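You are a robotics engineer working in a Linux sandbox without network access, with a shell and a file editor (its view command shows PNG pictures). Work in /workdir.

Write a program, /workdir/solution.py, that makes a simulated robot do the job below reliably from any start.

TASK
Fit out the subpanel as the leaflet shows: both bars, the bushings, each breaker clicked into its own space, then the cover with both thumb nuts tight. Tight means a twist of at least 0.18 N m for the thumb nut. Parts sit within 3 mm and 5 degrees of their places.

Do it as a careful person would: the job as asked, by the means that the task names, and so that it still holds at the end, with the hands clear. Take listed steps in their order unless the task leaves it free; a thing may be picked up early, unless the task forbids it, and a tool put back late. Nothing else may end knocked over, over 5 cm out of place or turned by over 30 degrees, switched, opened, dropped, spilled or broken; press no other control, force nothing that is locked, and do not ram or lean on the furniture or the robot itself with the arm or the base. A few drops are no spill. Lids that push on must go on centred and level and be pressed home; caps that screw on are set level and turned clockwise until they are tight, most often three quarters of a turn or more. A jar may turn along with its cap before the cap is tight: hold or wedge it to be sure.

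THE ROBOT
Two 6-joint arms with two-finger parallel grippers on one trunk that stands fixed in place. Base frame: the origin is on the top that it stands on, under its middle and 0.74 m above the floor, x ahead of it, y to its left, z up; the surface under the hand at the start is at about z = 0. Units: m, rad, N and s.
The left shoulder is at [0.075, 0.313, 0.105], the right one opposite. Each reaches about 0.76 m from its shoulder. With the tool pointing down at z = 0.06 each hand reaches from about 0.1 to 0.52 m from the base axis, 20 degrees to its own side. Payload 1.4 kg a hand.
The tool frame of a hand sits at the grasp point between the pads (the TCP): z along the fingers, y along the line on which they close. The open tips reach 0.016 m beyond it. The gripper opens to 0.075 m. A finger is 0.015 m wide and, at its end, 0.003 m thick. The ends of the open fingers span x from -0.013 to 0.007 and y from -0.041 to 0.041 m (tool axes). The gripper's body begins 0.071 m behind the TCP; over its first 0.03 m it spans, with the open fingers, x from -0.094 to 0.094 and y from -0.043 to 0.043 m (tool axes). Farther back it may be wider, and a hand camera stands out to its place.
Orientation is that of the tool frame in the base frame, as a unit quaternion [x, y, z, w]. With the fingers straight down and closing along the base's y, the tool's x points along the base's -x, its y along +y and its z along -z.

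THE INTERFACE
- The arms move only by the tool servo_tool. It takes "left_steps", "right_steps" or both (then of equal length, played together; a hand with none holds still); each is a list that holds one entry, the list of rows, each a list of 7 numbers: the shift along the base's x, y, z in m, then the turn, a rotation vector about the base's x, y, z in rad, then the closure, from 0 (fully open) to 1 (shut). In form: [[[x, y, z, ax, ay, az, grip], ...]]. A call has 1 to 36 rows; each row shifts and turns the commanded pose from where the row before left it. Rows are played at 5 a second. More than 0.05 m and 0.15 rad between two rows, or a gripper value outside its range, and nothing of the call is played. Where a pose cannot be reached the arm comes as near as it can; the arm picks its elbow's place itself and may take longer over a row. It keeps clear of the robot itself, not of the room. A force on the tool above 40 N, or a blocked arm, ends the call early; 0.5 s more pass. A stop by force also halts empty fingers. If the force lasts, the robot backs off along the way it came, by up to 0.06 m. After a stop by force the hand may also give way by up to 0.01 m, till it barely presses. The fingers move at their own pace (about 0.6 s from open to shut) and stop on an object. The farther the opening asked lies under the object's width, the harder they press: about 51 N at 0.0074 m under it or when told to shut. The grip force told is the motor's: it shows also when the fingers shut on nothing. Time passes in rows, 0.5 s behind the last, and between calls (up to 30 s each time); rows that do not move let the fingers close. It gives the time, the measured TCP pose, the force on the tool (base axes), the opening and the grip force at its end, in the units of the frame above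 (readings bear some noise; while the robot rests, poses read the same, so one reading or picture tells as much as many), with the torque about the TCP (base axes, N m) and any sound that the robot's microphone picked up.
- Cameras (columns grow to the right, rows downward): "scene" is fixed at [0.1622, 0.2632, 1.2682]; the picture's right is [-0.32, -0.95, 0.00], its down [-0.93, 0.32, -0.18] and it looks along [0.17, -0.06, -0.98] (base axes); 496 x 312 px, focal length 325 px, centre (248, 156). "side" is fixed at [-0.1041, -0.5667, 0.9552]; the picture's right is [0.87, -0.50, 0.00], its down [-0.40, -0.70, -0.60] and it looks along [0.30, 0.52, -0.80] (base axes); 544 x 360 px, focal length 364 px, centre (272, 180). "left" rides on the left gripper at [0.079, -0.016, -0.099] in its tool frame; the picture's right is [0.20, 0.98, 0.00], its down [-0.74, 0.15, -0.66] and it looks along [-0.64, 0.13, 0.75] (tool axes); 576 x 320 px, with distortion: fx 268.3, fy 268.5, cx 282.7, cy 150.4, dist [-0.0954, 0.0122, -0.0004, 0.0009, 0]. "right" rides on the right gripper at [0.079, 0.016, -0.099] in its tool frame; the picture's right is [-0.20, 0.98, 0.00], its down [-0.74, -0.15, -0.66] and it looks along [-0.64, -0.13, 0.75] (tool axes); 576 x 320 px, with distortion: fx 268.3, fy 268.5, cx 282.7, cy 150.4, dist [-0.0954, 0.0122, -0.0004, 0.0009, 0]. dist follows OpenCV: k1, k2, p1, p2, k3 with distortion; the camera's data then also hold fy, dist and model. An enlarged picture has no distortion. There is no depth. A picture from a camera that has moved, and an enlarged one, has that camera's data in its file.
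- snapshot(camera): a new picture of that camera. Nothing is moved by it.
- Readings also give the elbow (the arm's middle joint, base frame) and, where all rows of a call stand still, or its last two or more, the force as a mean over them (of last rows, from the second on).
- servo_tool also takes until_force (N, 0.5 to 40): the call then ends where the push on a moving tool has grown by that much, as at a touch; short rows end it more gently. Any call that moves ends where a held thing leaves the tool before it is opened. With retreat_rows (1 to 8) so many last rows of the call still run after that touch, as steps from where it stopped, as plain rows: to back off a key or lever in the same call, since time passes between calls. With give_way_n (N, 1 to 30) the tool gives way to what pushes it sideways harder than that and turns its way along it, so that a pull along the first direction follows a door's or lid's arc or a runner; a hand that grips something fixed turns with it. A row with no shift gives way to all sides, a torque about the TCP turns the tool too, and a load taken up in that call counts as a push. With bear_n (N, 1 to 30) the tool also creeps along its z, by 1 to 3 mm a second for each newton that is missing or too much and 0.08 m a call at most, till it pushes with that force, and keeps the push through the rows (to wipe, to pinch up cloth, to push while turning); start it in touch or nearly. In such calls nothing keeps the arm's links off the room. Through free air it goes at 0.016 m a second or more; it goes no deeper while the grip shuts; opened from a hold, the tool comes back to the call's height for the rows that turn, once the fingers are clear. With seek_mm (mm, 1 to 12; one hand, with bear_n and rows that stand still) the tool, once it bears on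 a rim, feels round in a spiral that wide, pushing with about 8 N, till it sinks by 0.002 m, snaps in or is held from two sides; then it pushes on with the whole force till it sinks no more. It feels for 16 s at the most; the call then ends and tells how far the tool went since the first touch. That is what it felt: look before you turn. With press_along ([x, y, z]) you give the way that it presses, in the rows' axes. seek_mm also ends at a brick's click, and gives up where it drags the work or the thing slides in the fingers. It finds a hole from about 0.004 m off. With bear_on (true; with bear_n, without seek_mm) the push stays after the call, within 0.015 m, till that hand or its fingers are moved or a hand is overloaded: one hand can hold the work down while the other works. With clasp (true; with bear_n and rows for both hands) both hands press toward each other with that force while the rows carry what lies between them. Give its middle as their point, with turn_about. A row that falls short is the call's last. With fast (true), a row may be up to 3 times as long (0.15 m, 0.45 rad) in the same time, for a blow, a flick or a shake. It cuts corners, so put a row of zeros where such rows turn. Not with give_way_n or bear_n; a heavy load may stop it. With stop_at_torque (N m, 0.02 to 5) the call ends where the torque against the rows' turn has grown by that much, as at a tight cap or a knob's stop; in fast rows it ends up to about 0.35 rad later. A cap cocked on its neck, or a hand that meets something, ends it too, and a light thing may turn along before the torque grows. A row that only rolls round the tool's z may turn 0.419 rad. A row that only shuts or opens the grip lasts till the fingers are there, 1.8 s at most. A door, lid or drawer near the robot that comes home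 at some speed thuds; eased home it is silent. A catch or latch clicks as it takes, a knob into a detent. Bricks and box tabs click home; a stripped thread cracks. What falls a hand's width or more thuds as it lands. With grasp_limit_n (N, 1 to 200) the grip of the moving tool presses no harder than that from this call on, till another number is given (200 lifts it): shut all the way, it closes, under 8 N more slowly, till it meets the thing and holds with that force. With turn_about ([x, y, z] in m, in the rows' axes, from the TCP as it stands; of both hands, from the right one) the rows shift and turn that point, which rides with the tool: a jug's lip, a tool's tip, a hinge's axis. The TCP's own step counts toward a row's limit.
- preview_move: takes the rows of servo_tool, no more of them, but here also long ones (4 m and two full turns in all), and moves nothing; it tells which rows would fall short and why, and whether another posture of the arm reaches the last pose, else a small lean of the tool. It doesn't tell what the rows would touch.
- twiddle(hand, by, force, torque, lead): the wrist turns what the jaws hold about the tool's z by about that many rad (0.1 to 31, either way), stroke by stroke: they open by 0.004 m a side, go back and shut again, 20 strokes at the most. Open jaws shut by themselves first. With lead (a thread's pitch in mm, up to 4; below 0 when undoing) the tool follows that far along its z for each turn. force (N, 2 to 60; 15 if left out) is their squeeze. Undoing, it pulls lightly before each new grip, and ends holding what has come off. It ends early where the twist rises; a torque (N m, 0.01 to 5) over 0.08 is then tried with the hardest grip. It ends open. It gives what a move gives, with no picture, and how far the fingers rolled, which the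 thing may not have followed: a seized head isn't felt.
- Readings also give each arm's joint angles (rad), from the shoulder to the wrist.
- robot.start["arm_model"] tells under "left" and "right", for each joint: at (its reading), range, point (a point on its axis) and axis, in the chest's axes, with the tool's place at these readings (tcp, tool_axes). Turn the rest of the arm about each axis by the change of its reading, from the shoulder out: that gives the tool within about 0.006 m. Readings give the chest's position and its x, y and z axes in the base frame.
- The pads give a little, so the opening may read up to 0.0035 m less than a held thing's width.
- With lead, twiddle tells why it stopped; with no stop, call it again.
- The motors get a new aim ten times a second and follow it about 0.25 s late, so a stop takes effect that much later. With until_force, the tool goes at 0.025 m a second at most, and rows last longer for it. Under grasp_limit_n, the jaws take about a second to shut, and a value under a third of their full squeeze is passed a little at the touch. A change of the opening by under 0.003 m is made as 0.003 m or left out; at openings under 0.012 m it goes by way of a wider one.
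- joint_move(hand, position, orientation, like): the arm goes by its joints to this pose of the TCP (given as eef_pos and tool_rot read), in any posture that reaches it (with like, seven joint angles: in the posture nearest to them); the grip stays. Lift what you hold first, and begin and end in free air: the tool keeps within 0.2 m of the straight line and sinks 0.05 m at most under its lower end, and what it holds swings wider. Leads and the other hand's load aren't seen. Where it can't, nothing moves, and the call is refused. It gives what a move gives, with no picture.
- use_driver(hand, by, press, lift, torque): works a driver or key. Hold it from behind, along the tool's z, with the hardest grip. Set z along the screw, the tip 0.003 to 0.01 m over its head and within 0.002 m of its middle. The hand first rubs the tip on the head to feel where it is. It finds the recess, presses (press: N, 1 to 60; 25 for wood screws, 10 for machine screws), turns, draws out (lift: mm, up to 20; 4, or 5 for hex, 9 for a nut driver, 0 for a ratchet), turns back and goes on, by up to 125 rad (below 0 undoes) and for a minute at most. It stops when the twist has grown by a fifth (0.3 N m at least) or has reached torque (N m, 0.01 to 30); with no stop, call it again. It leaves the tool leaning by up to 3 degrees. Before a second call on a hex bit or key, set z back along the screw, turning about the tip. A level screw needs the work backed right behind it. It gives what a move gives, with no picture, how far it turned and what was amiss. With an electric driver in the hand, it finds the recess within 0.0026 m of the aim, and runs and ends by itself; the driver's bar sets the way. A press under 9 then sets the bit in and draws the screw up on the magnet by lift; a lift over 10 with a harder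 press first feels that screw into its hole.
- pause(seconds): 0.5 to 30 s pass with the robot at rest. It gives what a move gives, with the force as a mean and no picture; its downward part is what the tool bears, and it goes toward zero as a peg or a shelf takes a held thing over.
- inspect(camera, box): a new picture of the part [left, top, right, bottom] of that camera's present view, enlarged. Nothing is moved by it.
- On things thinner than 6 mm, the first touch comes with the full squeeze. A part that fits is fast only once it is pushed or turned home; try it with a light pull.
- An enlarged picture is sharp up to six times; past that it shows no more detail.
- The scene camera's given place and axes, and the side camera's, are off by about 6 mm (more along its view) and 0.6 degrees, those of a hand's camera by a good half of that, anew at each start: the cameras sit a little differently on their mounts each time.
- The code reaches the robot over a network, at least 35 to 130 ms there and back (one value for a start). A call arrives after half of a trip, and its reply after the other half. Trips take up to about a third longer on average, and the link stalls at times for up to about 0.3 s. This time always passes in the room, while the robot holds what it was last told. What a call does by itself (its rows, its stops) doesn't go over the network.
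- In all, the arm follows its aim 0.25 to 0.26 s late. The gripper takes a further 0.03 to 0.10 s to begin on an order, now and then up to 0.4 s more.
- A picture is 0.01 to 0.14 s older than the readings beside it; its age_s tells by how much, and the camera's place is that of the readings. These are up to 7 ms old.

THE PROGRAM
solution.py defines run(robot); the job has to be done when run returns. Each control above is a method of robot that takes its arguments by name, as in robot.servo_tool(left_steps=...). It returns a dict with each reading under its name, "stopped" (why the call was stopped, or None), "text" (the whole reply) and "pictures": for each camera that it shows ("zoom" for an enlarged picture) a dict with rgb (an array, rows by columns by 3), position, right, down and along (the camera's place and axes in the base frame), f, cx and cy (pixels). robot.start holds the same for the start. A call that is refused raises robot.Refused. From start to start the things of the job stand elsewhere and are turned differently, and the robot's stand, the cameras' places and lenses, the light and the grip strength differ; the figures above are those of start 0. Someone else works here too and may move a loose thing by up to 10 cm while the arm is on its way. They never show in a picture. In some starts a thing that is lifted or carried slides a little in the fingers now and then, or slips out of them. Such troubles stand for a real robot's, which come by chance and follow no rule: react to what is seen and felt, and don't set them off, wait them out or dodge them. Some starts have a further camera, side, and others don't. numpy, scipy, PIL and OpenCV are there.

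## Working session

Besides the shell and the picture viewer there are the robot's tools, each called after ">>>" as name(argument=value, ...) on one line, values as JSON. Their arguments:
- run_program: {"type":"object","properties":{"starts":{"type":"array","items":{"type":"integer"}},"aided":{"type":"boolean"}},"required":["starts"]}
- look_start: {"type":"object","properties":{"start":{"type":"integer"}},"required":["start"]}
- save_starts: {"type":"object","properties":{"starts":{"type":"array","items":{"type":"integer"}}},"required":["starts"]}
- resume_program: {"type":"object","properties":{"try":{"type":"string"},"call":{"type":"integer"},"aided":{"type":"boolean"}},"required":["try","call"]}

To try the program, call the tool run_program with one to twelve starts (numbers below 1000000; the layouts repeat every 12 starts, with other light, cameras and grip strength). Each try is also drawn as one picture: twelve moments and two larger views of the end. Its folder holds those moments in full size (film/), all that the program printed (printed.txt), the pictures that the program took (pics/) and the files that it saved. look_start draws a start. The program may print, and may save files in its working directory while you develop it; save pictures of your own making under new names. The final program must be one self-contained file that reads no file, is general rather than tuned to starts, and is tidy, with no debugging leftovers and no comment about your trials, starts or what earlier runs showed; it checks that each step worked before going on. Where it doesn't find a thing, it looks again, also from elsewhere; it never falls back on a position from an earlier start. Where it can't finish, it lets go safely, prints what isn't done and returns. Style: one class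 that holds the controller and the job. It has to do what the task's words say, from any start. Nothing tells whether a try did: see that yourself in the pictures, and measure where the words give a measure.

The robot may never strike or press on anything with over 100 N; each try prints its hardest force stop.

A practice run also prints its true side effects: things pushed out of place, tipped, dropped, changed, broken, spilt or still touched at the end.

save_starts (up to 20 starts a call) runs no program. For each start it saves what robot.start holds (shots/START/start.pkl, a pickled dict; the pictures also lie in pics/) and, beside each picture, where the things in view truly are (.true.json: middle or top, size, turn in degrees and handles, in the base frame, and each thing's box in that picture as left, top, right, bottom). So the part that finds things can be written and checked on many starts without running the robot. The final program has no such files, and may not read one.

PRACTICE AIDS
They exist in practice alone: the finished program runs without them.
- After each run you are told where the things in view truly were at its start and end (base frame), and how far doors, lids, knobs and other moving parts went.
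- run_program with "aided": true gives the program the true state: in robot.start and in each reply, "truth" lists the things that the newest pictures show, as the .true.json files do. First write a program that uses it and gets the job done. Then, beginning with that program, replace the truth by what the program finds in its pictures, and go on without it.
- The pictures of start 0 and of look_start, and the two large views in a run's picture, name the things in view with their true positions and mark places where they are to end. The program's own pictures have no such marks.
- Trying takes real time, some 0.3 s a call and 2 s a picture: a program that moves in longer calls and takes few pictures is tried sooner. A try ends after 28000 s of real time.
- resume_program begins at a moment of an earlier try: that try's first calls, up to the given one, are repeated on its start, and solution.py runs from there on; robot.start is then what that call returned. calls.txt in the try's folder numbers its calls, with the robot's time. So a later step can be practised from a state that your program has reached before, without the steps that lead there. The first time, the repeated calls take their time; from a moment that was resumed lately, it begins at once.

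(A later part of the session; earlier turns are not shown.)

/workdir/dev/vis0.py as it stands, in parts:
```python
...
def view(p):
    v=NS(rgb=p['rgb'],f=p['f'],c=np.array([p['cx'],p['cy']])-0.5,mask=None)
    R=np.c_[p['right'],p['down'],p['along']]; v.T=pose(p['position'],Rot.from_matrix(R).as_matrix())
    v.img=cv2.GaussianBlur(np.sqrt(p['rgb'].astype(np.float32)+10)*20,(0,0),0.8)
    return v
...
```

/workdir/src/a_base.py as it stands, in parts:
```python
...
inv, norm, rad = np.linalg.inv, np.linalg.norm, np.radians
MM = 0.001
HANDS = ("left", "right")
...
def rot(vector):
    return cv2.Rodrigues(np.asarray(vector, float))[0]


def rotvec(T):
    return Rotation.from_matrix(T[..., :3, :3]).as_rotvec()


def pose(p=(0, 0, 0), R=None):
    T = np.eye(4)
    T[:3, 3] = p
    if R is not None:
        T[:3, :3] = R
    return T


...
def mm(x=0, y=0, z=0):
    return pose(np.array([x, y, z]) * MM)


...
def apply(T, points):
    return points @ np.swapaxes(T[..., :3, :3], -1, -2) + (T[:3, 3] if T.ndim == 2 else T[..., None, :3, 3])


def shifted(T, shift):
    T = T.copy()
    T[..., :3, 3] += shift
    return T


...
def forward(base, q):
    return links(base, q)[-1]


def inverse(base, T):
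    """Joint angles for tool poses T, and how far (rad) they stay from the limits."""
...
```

View /workdir/v/a.png

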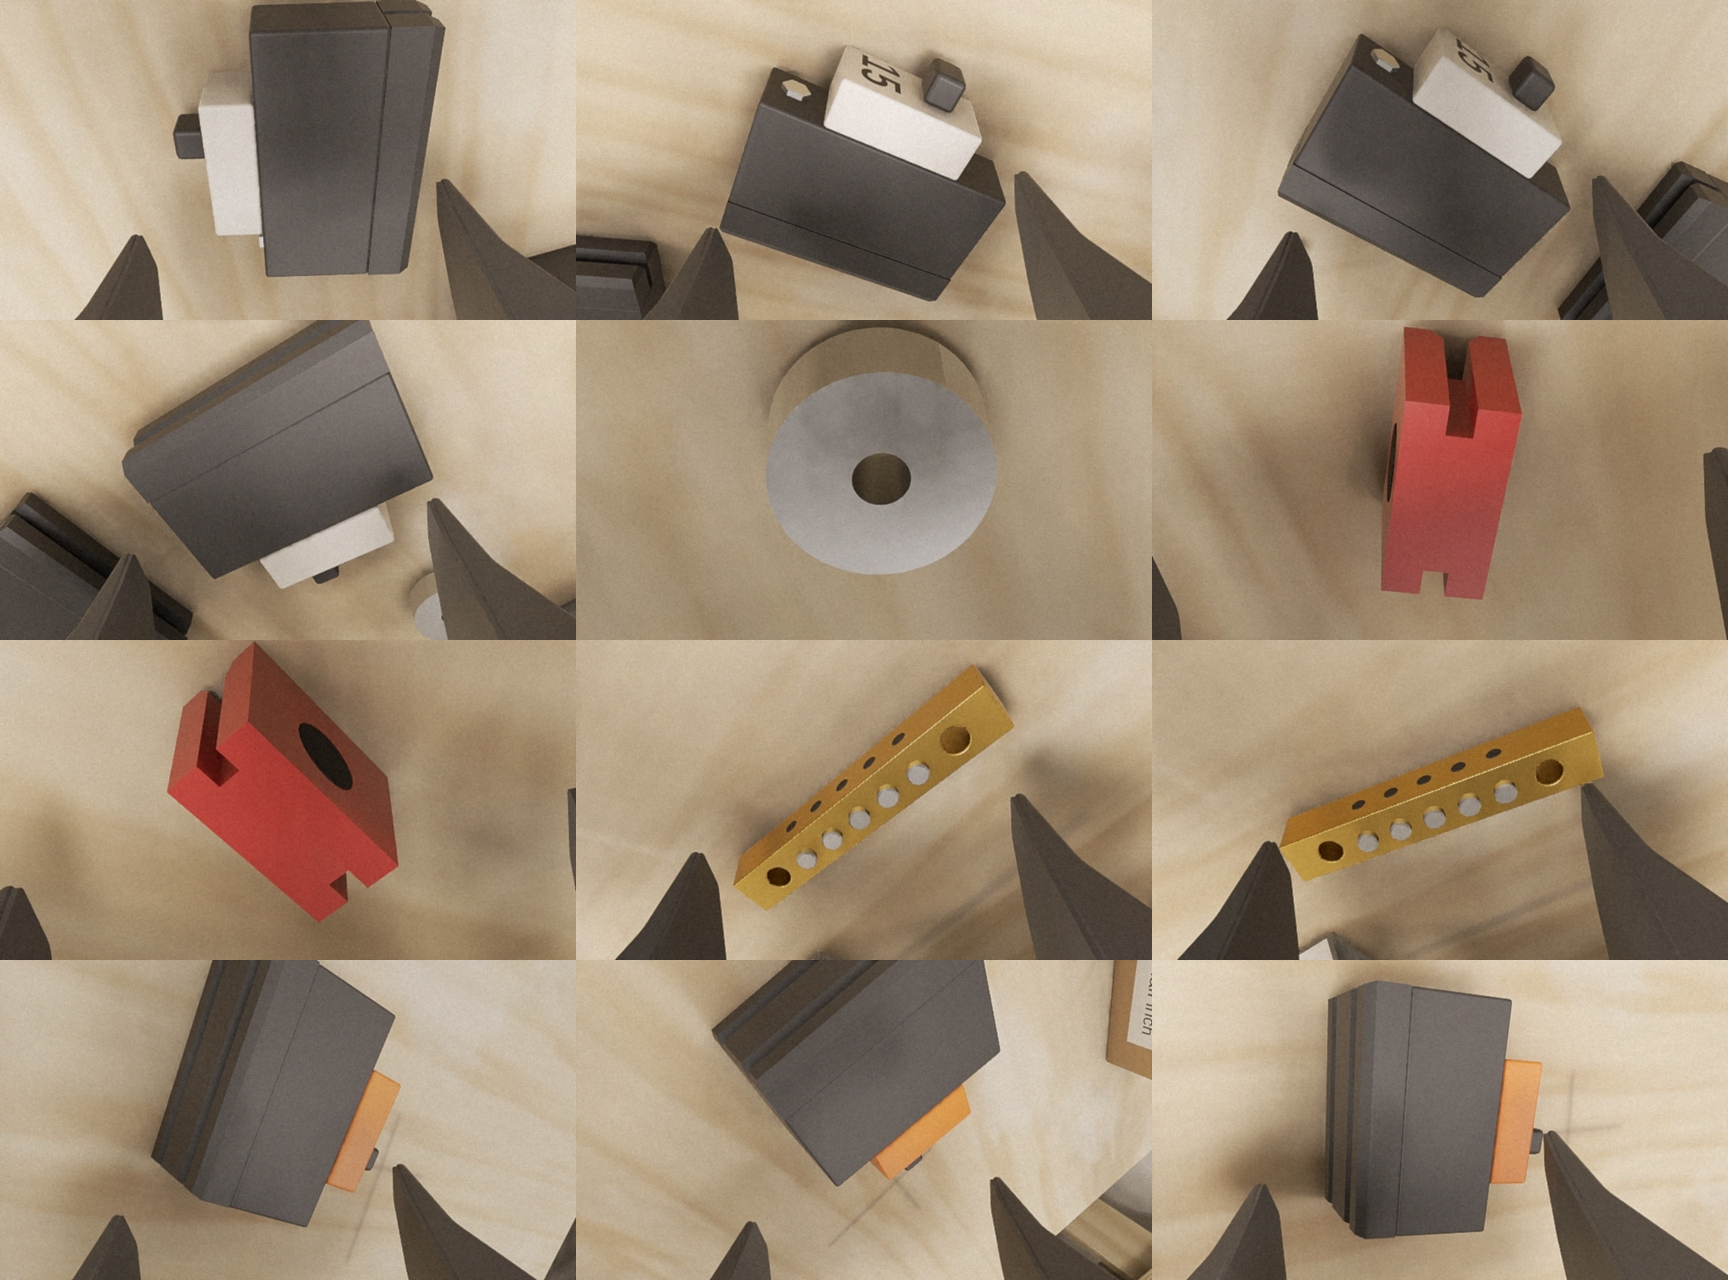

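```bash
cd /workdir; cat > src/b_shapes.py <<'E'


# ---------------------------------------------------------------- shapes (sizes in mm)

def prism(outline, low, high, axis=2):
    """Corners (m) of a convex outline drawn out along an axis."""
    outline = np.array(outline, float)
    ends = [np.c_[outline, np.full(len(outline), h)] for h in (low, high)]
    return np.roll(np.vstack(ends), axis + 1, 1) * MM


def block(x0, x1, y0, y1, z0, z1):
    return prism([(x0, y0), (x1, y0), (x1, y1), (x0, y1)], z0, z1)


def ring(x, y, radius, corners=12):
    a = np.arange(corners) * 2 * np.pi / corners
    return np.c_[x + radius * np.cos(a), y + radius * np.sin(a)]


def faces(solid):
    """Outward normals of a prism's sides, then of its two ends."""
    k = len(solid) // 2
    sides = np.cross(np.roll(solid[:k], -1, 0) - solid[:k], solid[k:] - solid[:k])
    sides *= np.sign(((solid[:k] - solid.mean(0)) * sides).sum(1))[:, None]
    along = solid[k] - solid[0]
    normals = np.vstack([sides, along, -along])
    return normals / norm(normals, axis=1)[:, None]


def planes(solid):
    k, normals = len(solid) // 2, faces(solid)
    return np.c_[normals, -(normals * solid[list(range(k)) + [k, 0]]).sum(1)]


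def inside(hulls, points):
    return np.any([(points @ p[:, :3].T + p[:, 3]).max(1) < 0 for p in hulls], 0)


def shape(solids, marks=(), step=2.0, patch=4.0):
    """Points on the edges and faces of coloured prisms. Of a mark, only the far end shows."""
    hulls = [planes(s) for s, _ in solids]
    edges, spots = [], []
    for index, (solid, colour) in enumerate(list(solids) + list(marks)):
        k, N, flat = len(solid) // 2, faces(solid), index >= len(solids)
        for i in range(k):
            j = (i + 1) % k
            lines = [(k + i, k + j, N[k] if flat else N[i], N[k])]
            if not flat:
                lines += [(i, j, N[i], N[k + 1]), (i, k + i, N[i], N[(i - 1) % k])]
            for a, b, n1, n2 in lines:
                along = solid[b] - solid[a]
                count = max(1, round(norm(along) / (step * MM)))
                edges += [np.r_[solid[a] + along * t, along / norm(along), n1, n2, flat]
                          for t in (np.arange(count) + 0.5) / count]
        if colour and not flat:
            hull = planes(solid)
            for plane, corner in zip(hull, solid[list(range(k)) + [k, 0]]):
                on = solid[np.abs(solid @ plane[:3] + plane[3]) < 1e-6]
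                u = (on[1] - on[0]) / norm(on[1] - on[0])
                axes = np.array([u, np.cross(plane[:3], u)])
                low, high = ((on - corner) @ axes.T).min(0), ((on - corner) @ axes.T).max(0)
                counts = np.maximum(1, np.round((high - low) / (patch * MM))).astype(int)
                grid = np.stack(np.meshgrid(*[(np.arange(n) + 0.5) / n for n in counts]), -1).reshape(-1, 2)
                points = corner + (low + grid * (high - low)) @ axes
                points = points[inside([hull], points - 1e-5 * plane[:3]) & ~inside(hulls, points + 1e-4 * plane[:3])]
                tint = np.full(len(points), COLOURS.index(colour))
                for mark, other in marks:
                    if other and faces(mark)[-2] @ plane[:3] > 0.9:
                        tint[inside([planes(mark)], points - 1e-4 * plane[:3])] = COLOURS.index(other)
                area = np.prod((high - low) / counts)
                spots += [np.r_[p, plane[:3], area, t] for p, t in zip(points, tint)]
    E, S = np.array(edges), np.array(spots)
    P, N1, N2, flat = E[:, :3], E[:, 6:9], E[:, 9:12], E[:, 12] > 0
    one, two, both = (inside(hulls, P + 1e-4 * d) for d in (N1 - N2, N2 - N1, N1 + N2))
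    E = E[flat | ~(one | two | both) | ((one ^ two) & both)]
    corners = np.vstack([s for s, _ in solids])
    return NS(solids=[s for s, _ in solids], hulls=hulls, corners=corners,
              centre=(corners.min(0) + corners.max(0)) / 2,
              edge=E[:, :3], along=E[:, 3:6], side1=E[:, 6:9], side2=E[:, 9:12],
              rounded=((E[:, 6:9] * E[:, 9:12]).sum(1) > 0.8) & (E[:, 12] == 0),
              spot=S[:, :3], facing=S[:, 3:6], area=S[:, 6], tint=S[:, 7].astype(int))


COLOURS = ["wood", "dark", "grey", "white", "red", "orange", "yellow", "blue", "brass", "brown"]
PITCH, RAIL_X, RAIL_TOP, RIM = 25.4, 26.0, 11.2, 61.2
BAR_X, BAR_Y, BAR_SEAT = -51.0, 58.0, 25.2
WALL_X, NOTCHES = -93.5, (70.0, 0.0, -70.0)
POST_X, POST_Y, POST_TOP = -35.0, 126.0, 75.1


def box_shape():
    steel = [block(-95, 95, -145, 145, 0, 3), block(92, 95, -145, 145, 3, RIM), block(-95, -92, -145, 145, 3, 39.3)]
    cuts = [-145, -82, -58, -12, 12, 58, 82, 145]
    steel += [block(-95, -92, cuts[i], cuts[i + 1], 39.3, RIM) for i in (0, 2, 4, 6)]
    dark, small = [block(RAIL_X - 44, RAIL_X + 44, -109, 109, 3, RAIL_TOP)], []
    for s in (-1, 1):
        steel.append(block(-92, 92, s * 142, s * 145, 3, RIM))
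        lip = [(RAIL_TOP, 37.5), (17.1, 37.5), (21.2, 40.5), (21.2, 44), (RAIL_TOP, 44)]
        dark.append(prism([(z, RAIL_X + s * x) for z, x in lip], -109, 109, 1))
        small.append(block(BAR_X - 7.8, BAR_X + 7.8, s * BAR_Y - 45.8, s * BAR_Y + 45.8, 3, BAR_SEAT))
        small += [prism(ring(BAR_X, s * BAR_Y + y, 2.8), BAR_SEAT, 35.2) for y in (-32, 32)]
        small += [prism(ring(POST_X, s * POST_Y, 6.5, 16), 3, 60.3), prism(ring(POST_X, s * POST_Y, 3), 60.3, POST_TOP)]
    for y in (np.arange(8) - 3.5) * PITCH:
        small += [block(40, 56, y - 0.9, y + 0.9, RAIL_TOP, 22.2), block(-4, 8, y - 0.9, y + 0.9, RAIL_TOP, 21.1)]
    return shape([(s, "grey") for s in steel] + [(s, "dark") for s in dark] + [(s, None) for s in small],
                 step=3.0, patch=12.0)


def breaker_shape(colour, poles):
    half = poles * PITCH / 2 - 0.4
    solids = [(block(-37, 37, -half, half, 13, 46), "dark"), (block(-20, 20, 0.1 - half, half - 0.1, 46, 60), colour)]
    middles = (np.arange(poles) - (poles - 1) / 2) * PITCH
    for y in middles:
        solids.append((block(2.7, 10.7, y - 6, y + 6, 60, 69), "dark"))
    for s in (-1, 1):
        foot = [(3.1 + middles[-1], 0), (half - 2, 0), (half, 3), (half, 13), (1.5 + middles[-1], 13), (1.5 + middles[-1], 4)]
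        solids.append((prism([(s * y, z) for y, z in foot], -37, 37, 0), "dark"))
    if poles > 1:
        solids.append((block(-37, 37, -11, 11, 0, 13), "dark"))
    return shape(solids, [(prism(ring(-28.5, y, 3.5, 6), 46, 48), None) for y in middles])


def bushing_shape():
    solids = [(block(-11.5, 11.5, -2, 2, 6.5, 26), "red")]
    solids += [(prism([(s * 3.7, 0), (s * 8, 0), (s * 8, 26), (s * 2, 26), (s * 2, 4)], -16, 16, 0), "red") for s in (-1, 1)]
    return shape(solids, [(prism(ring(14, 0, 6.1, 16), 0, s * 8, 1), "dark") for s in (-1, 1)], step=1.5, patch=3.0)


def bar_shape(colour):
    screws = [(prism(ring(x, 0, 2.9), 15, 17.6), None) for x in range(-20, 21, 10)]
    holes = [(prism(ring(x, 0, 3.6), 0, 15), "dark") for x in (-32, 32)]
    return shape([(block(-45, 45, -7, 7, 0, 15), colour)] + screws, holes, patch=3.5)


def nut_shape():
    return shape([(prism(ring(0, 0, 12.5, 32), 0, 15), "grey")], [(prism(ring(0, 0, 3.2, 16), 0, 15), "dark")], patch=2.5)


def cover_shape():
    sheet = [block(-97, 4.5, -147, 147, 0, 2), block(47.6, 97, -147, 147, 0, 2),
             block(4.5, 47.6, 103.7, 147, 0, 2), block(4.5, 47.6, -147, -103.7, 0, 2), block(-14, -6, -30, 30, 2, 22)]
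    marks = [(prism(ring(POST_X, s * POST_Y, 4), 0, 2), None) for s in (-1, 1)]
    marks += [(block(-78.6, -44.7, -55, 55, 0, 2), "white"), (block(-63.7, -44.7, -55, 55, 0, 2), "red")]
    return shape([(s, "grey") for s in sheet], marks, step=3.0, patch=9.0)
E
cat > src/c_view.py <<'E'


# ---------------------------------------------------------------- pictures

def view(picture, place=None):
    """An undistorted picture with its camera; place overrides where the camera is said to be."""
    if place is None:
        axes = np.c_[picture["right"], picture["down"], picture["along"]]
        place = pose(picture["position"], Rotation.from_matrix(axes).as_matrix())
    rgb = np.asarray(picture["rgb"])
    return NS(rgb=rgb, T=place, f=picture["f"], c=np.array([picture["cx"], picture["cy"]]) - 0.5,
              grey=cv2.GaussianBlur(np.sqrt(rgb.astype(np.float32) + 10) * 20, (0, 0), 0.8),
              blind=np.zeros(rgb.shape[:2], np.uint8), strokes={}, odds=None)


def pixels(v, points):
    X = apply(inv(v.T), points)
    return v.c + v.f * X[..., :2] / np.maximum(X[..., 2:], 1e-3)


def on_level(v, uv, height):
    """Where the rays of pixels meet a level plane."""
    rays = np.concatenate([(uv - v.c) / v.f, np.ones(uv.shape[:-1] + (1,))], -1) @ v.T[:3, :3].T
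    return v.T[:3, 3] + rays * (height - v.T[2, 3]) / np.minimum(rays[..., 2:], -1e-3)


def paint(image, v, points, value=1):
    """Fill the outline that a convex body has in a picture."""
    points = points[apply(inv(v.T), points)[:, 2] > 0.01]
    if len(points) > 2:
        corners = np.round(pixels(v, points).clip(-5000, 5000)).astype(np.int32)
        cv2.fillConvexPoly(image, cv2.convexHull(corners), value)


def hidden(hulls, eye, points):
    rays = points - eye
    end = 1 - 0.6 * MM / norm(rays, axis=1)
    out = np.zeros(len(points), bool)
    for hull in hulls:
        rate = rays @ hull[:, :3].T
        with np.errstate(divide="ignore", invalid="ignore"):
            t = -(hull[:, :3] @ eye + hull[:, 3] + 5e-5) / rate
        enter, leave = np.where(rate < 0, t, 0).max(1), np.where(rate > 0, t, 9).min(1)
        out |= (enter < leave) & (enter < end) & (leave > 0)
    return out


def in_sight(v, s, T, points, facing, others=()):
    """Indices of a shape's points that face the camera and that nothing covers."""
    world = apply(T, points)
    uv = pixels(v, world)
    i = np.flatnonzero(facing & (uv > 3).all(1) & (uv < np.array(v.blind.shape[::-1]) - 4).all(1))
    i = i[v.blind[uv[i, 1].astype(int), uv[i, 0].astype(int)] == 0]
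    for other, place in [(s, T), *others]:
        back = inv(place)
        i = i[~hidden(other.hulls, apply(back, v.T[:3, 3]), apply(back, world[i]))]
    return i


def seen_edges(v, s, T, others=()):
    rays = apply(inv(T), v.T[:3, 3]) - s.edge
    one, two = (rays * s.side1).sum(1) > 0, (rays * s.side2).sum(1) > 0
    return in_sight(v, s, T, s.edge, np.where(s.rounded, one ^ two, one | two), others)


def edge_normals(v, s, T, i):
    uv = pixels(v, apply(T, s.edge[i]))
    t = pixels(v, apply(T, s.edge[i] + 1e-4 * s.along[i])) - uv
    t /= norm(t, axis=1)[:, None] + 1e-12
    return uv, np.c_[-t[:, 1], t[:, 0]]


def steps_across(v, uv, n, reach):
    """Offsets and strengths of the changes in colour on short lines across edges."""
    k = np.arange(-reach - 1, reach + 1.01, 0.5)
    profile = 0
    for aside in (-1.5, 0, 1.5):
        grid = ((uv + aside * np.c_[n[:, 1], -n[:, 0]])[:, None] + k[:, None] * n[:, None]).astype(np.float32)
        profile = profile + cv2.remap(v.grey, grid[..., 0], grid[..., 1], cv2.INTER_LINEAR,
                                      borderMode=cv2.BORDER_REPLICATE) / 3
    change = norm(profile[:, 2:] - profile[:, :-2], axis=2)
    before, here, after = change[:, :-2], change[:, 1:-1], change[:, 2:]
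    peak = (here >= before) & (here > after)
    offset = k[2:-2] + 0.25 * (before - after) / np.minimum(before - 2 * here + after, -1e-6)
    return np.where(peak, offset, 99), np.where(peak, here, 0)


def about(centre, x):
    """A shift and a turn about a point."""
    R = rot(x[3:])
    return pose(centre + x[:3] - R @ centre, R)


def fit(v, s, T, spread, reaches=(8, 5, 3, 2), others=(), prior=None):
    """Pull a shape's edges onto the picture's. spread: how far (mm, degrees) it may be from the prior."""
    prior = T if prior is None else prior
    weight = np.diag(1 / (np.array(spread) * np.repeat([MM, rad(1)], 3)) ** 2)
    for reach in reaches:
        i = seen_edges(v, s, T, others)
        if len(i) < 12:
            return NS(T=T, match=0.0, count=0, info=np.zeros((6, 6)))
        uv, n = edge_normals(v, s, T, i)
        offset, strength = steps_across(v, uv, n, reach)
        trust, rows = strength ** 2 / (strength ** 2 + 49), np.arange(len(i))
        for again in range(4):
            world, centre = apply(T, s.edge[i]), apply(T, s.centre)
            now = ((pixels(v, world) - uv) * n).sum(1)
            scale = max(reach / (1.5 + again), 0.7)
            j = (trust * np.sqrt(strength + 5) / (1 + ((offset - now[:, None]) / scale) ** 2)).argmax(1)
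            miss = offset[rows, j] - now
            w = trust[rows, j] / (1 + (miss / scale) ** 2) ** 2 / 4
            X = apply(inv(v.T), world)
            pull = (np.c_[n, -(n * X[:, :2]).sum(1) / X[:, 2]] * v.f / X[:, 2:]) @ v.T[:3, :3].T
            J = np.c_[pull, np.cross(world - centre, pull)]
            info = J.T @ (J * w[:, None])
            away = np.r_[centre - apply(prior, s.centre), rotvec(T @ inv(prior))]
            T = about(centre, np.linalg.solve(info + weight, J.T @ (w * miss) - weight @ away)) @ T
    return NS(T=T, match=float((trust[rows, j] * (np.abs(miss) < 1.2)).mean()), count=len(i), info=info)


def strokes(v, blur):
    """For eight directions, how clearly the picture has an edge across them."""
    if blur not in v.strokes:
        gx, gy = cv2.Sobel(v.grey, cv2.CV_32F, 1, 0) / 8, cv2.Sobel(v.grey, cv2.CV_32F, 0, 1) / 8
        xx, xy, yy = (gx * gx).sum(2), (gx * gy).sum(2), (gy * gy).sum(2)
        maps = []
        for a in np.arange(8) * np.pi / 8:
            share = (np.cos(a) ** 2 * xx + np.sin(2 * a) * xy + np.sin(a) ** 2 * yy) / (xx + yy + 40)
            maps.append(cv2.GaussianBlur((share * share * share * (v.blind == 0)).astype(np.float32), (0, 0), blur))
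        v.strokes[blur] = np.array(maps)
    return v.strokes[blur]


def lookup(maps, layer, uv):
    at = np.rint(uv).astype(int)
    return maps[layer, at[..., 1].clip(0, maps.shape[1] - 1), at[..., 0].clip(0, maps.shape[2] - 1)]


def edge_scores(v, s, T, shifts, others=(), blur=1.5):
    """How well a shape's edges lie on the picture's, for each of some shifts."""
    i = seen_edges(v, s, T, others)
    if len(i) < 12:
        return np.zeros(len(shifts))
    i = i[::max(1, len(i) // 200)]
    _, n = edge_normals(v, s, T, i)
    layer = np.round(np.arctan2(n[:, 1], n[:, 0]) * 8 / np.pi).astype(int) % 8
    return lookup(strokes(v, blur), layer, pixels(v, apply(T, s.edge[i]) + shifts[:, None])).mean(1)


def grid(reach, step, axes=((1, 0, 0), (0, 1, 0))):
    """Shifts (m) on a square grid in a plane; reach and step in mm."""
    k = np.arange(-int(reach / step), int(reach / step) + 1) * step * MM
    return np.stack(np.meshgrid(k, k), -1).reshape(-1, 2) @ np.array(axes, float)


def align(v, s, T, shifts, turns=((0, 0, 0),), others=(), blur=1.5):
    """The best of some shifts and turns (rotation vectors in degrees) of a pose."""
    best = (-1, T)
    for vector in turns:
        turned = about(apply(T, s.centre), np.r_[0, 0, 0, rad(vector)]) @ T
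        scores = edge_scores(v, s, turned, shifts, others, blur)
        if scores.max() > best[0]:
            best = (scores.max(), shifted(turned, shifts[scores.argmax()]))
    return best[1]
E
cat > dev/mk.py <<'E'
import sys,glob
def core(): return ''.join(open(f).read() for f in sorted(glob.glob('/workdir/src/[a-z]_*.py')))
if __name__=='__main__':
    src=core(); open('/workdir/dev/core.py','w').write(src)
    if len(sys.argv)>1:
        open('/workdir/solution.py','w').write(src+('' if sys.argv[1]=='final' else '\n\nimport sys; sys.path.insert(0,"/workdir/dev")\n'+''.join(open(f'/workdir/dev/{a}.py').read() for a in sys.argv[1:])))
E
cat > dev/x_collect.py <<'E'
import pickle
def run(robot):
    S=robot.start; B={'left':(0.06,0.3),'right':(0.06,-0.3)}; last=S; log=[]
    def rd(h): return pose(last[h+'_eef_pos'],Rotation.from_quat(last[h+'_tool_rot']).as_matrix())
    def go(goals):
        nonlocal last
        n=int(max(np.abs(goals[h]-inverse(B[h],rd(h))[0]).max() for h in goals)/0.09)+3; rows={}
        for h,q in goals.items():
            q0=inverse(B[h],rd(h))[0]; Ts=[rd(h)]+[forward(B[h],q0+(q-q0)*t) for t in np.linspace(0,1,n+1)[1:]]
            rows[h+'_steps']=[[*map(float,b[:3,3]-a[:3,3]),*map(float,rotvec(b@inv(a))),0.] for a,b in zip(Ts,Ts[1:])]
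        for k in range(0,n,36):
            last=robot.servo_tool(**{h:[r[k:k+36]] for h,r in rows.items()})
            if last['stopped'] or 'reach' in last['text']: print(last['stopped'],last['text'][:200])
    def pic(cam,box,tag):
        r=robot.inspect(camera=cam,box=[float(b) for b in box]); p=r['pictures']['zoom']
        log.append(dict(cam=cam,tag=tag,box=box,pic=p,last={k:v for k,v in last.items() if k not in('pictures','text','arm_model')},truth=r.get('truth'),t=r.get('time_s')))
    def mosaic(tag):
        H,W=S['pictures']['scene']['rgb'].shape[:2]
        for j in range(3):
            for i in range(3): pic('scene',[i*W/3,j*H/3,(i+1)*W/3,(j+1)*H/3],tag)
    up=lambda a:np.array([a,-0.3,1.5,1.3,0,0])
    go({h:up(inverse(B[h],rd(h))[0][0]) for h in HANDS})
    mosaic('up')
    for a in(-0.9,0,0.9):
        go({h:up(a) for h in HANDS})
        for h in HANDS: pic(h,[0,0,576,320],'over')
    go({'left':up(2.4),'right':up(-2.4)}); mosaic('park')
    if 'side' in S['pictures']:
        H,W=S['pictures']['side']['rgb'].shape[:2]; pic('side',[0,0,W,H],'side')
    pickle.dump(log,open('log.pkl','wb')); print([l['t'] for l in log][:4], forward(B['left'],up(0))[:3,3], 'side' in S['pictures'])
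E
python3 dev/mk.py x_collect; cd dev; time python3 -c "
from core import *
for s in (box_shape(),breaker_shape('orange',2),breaker_shape('white',1),bushing_shape(),bar_shape('grey'),nut_shape(),cover_shape()): print(len(s.edge),len(s.spot),s.centre)"
```

```text
4398 1840 [0.      0.      0.03755]
1180 1480 [0.     0.     0.0345]
792 970 [0.     0.     0.0345]
506 458 [0.    0.    0.013]
444 432 [0.     0.     0.0088]
336 352 [0.     0.     0.0075]
1318 1352 [0.    0.    0.011]
real	0m0.728s
user	0m0.835s
sys	0m0.028s
```

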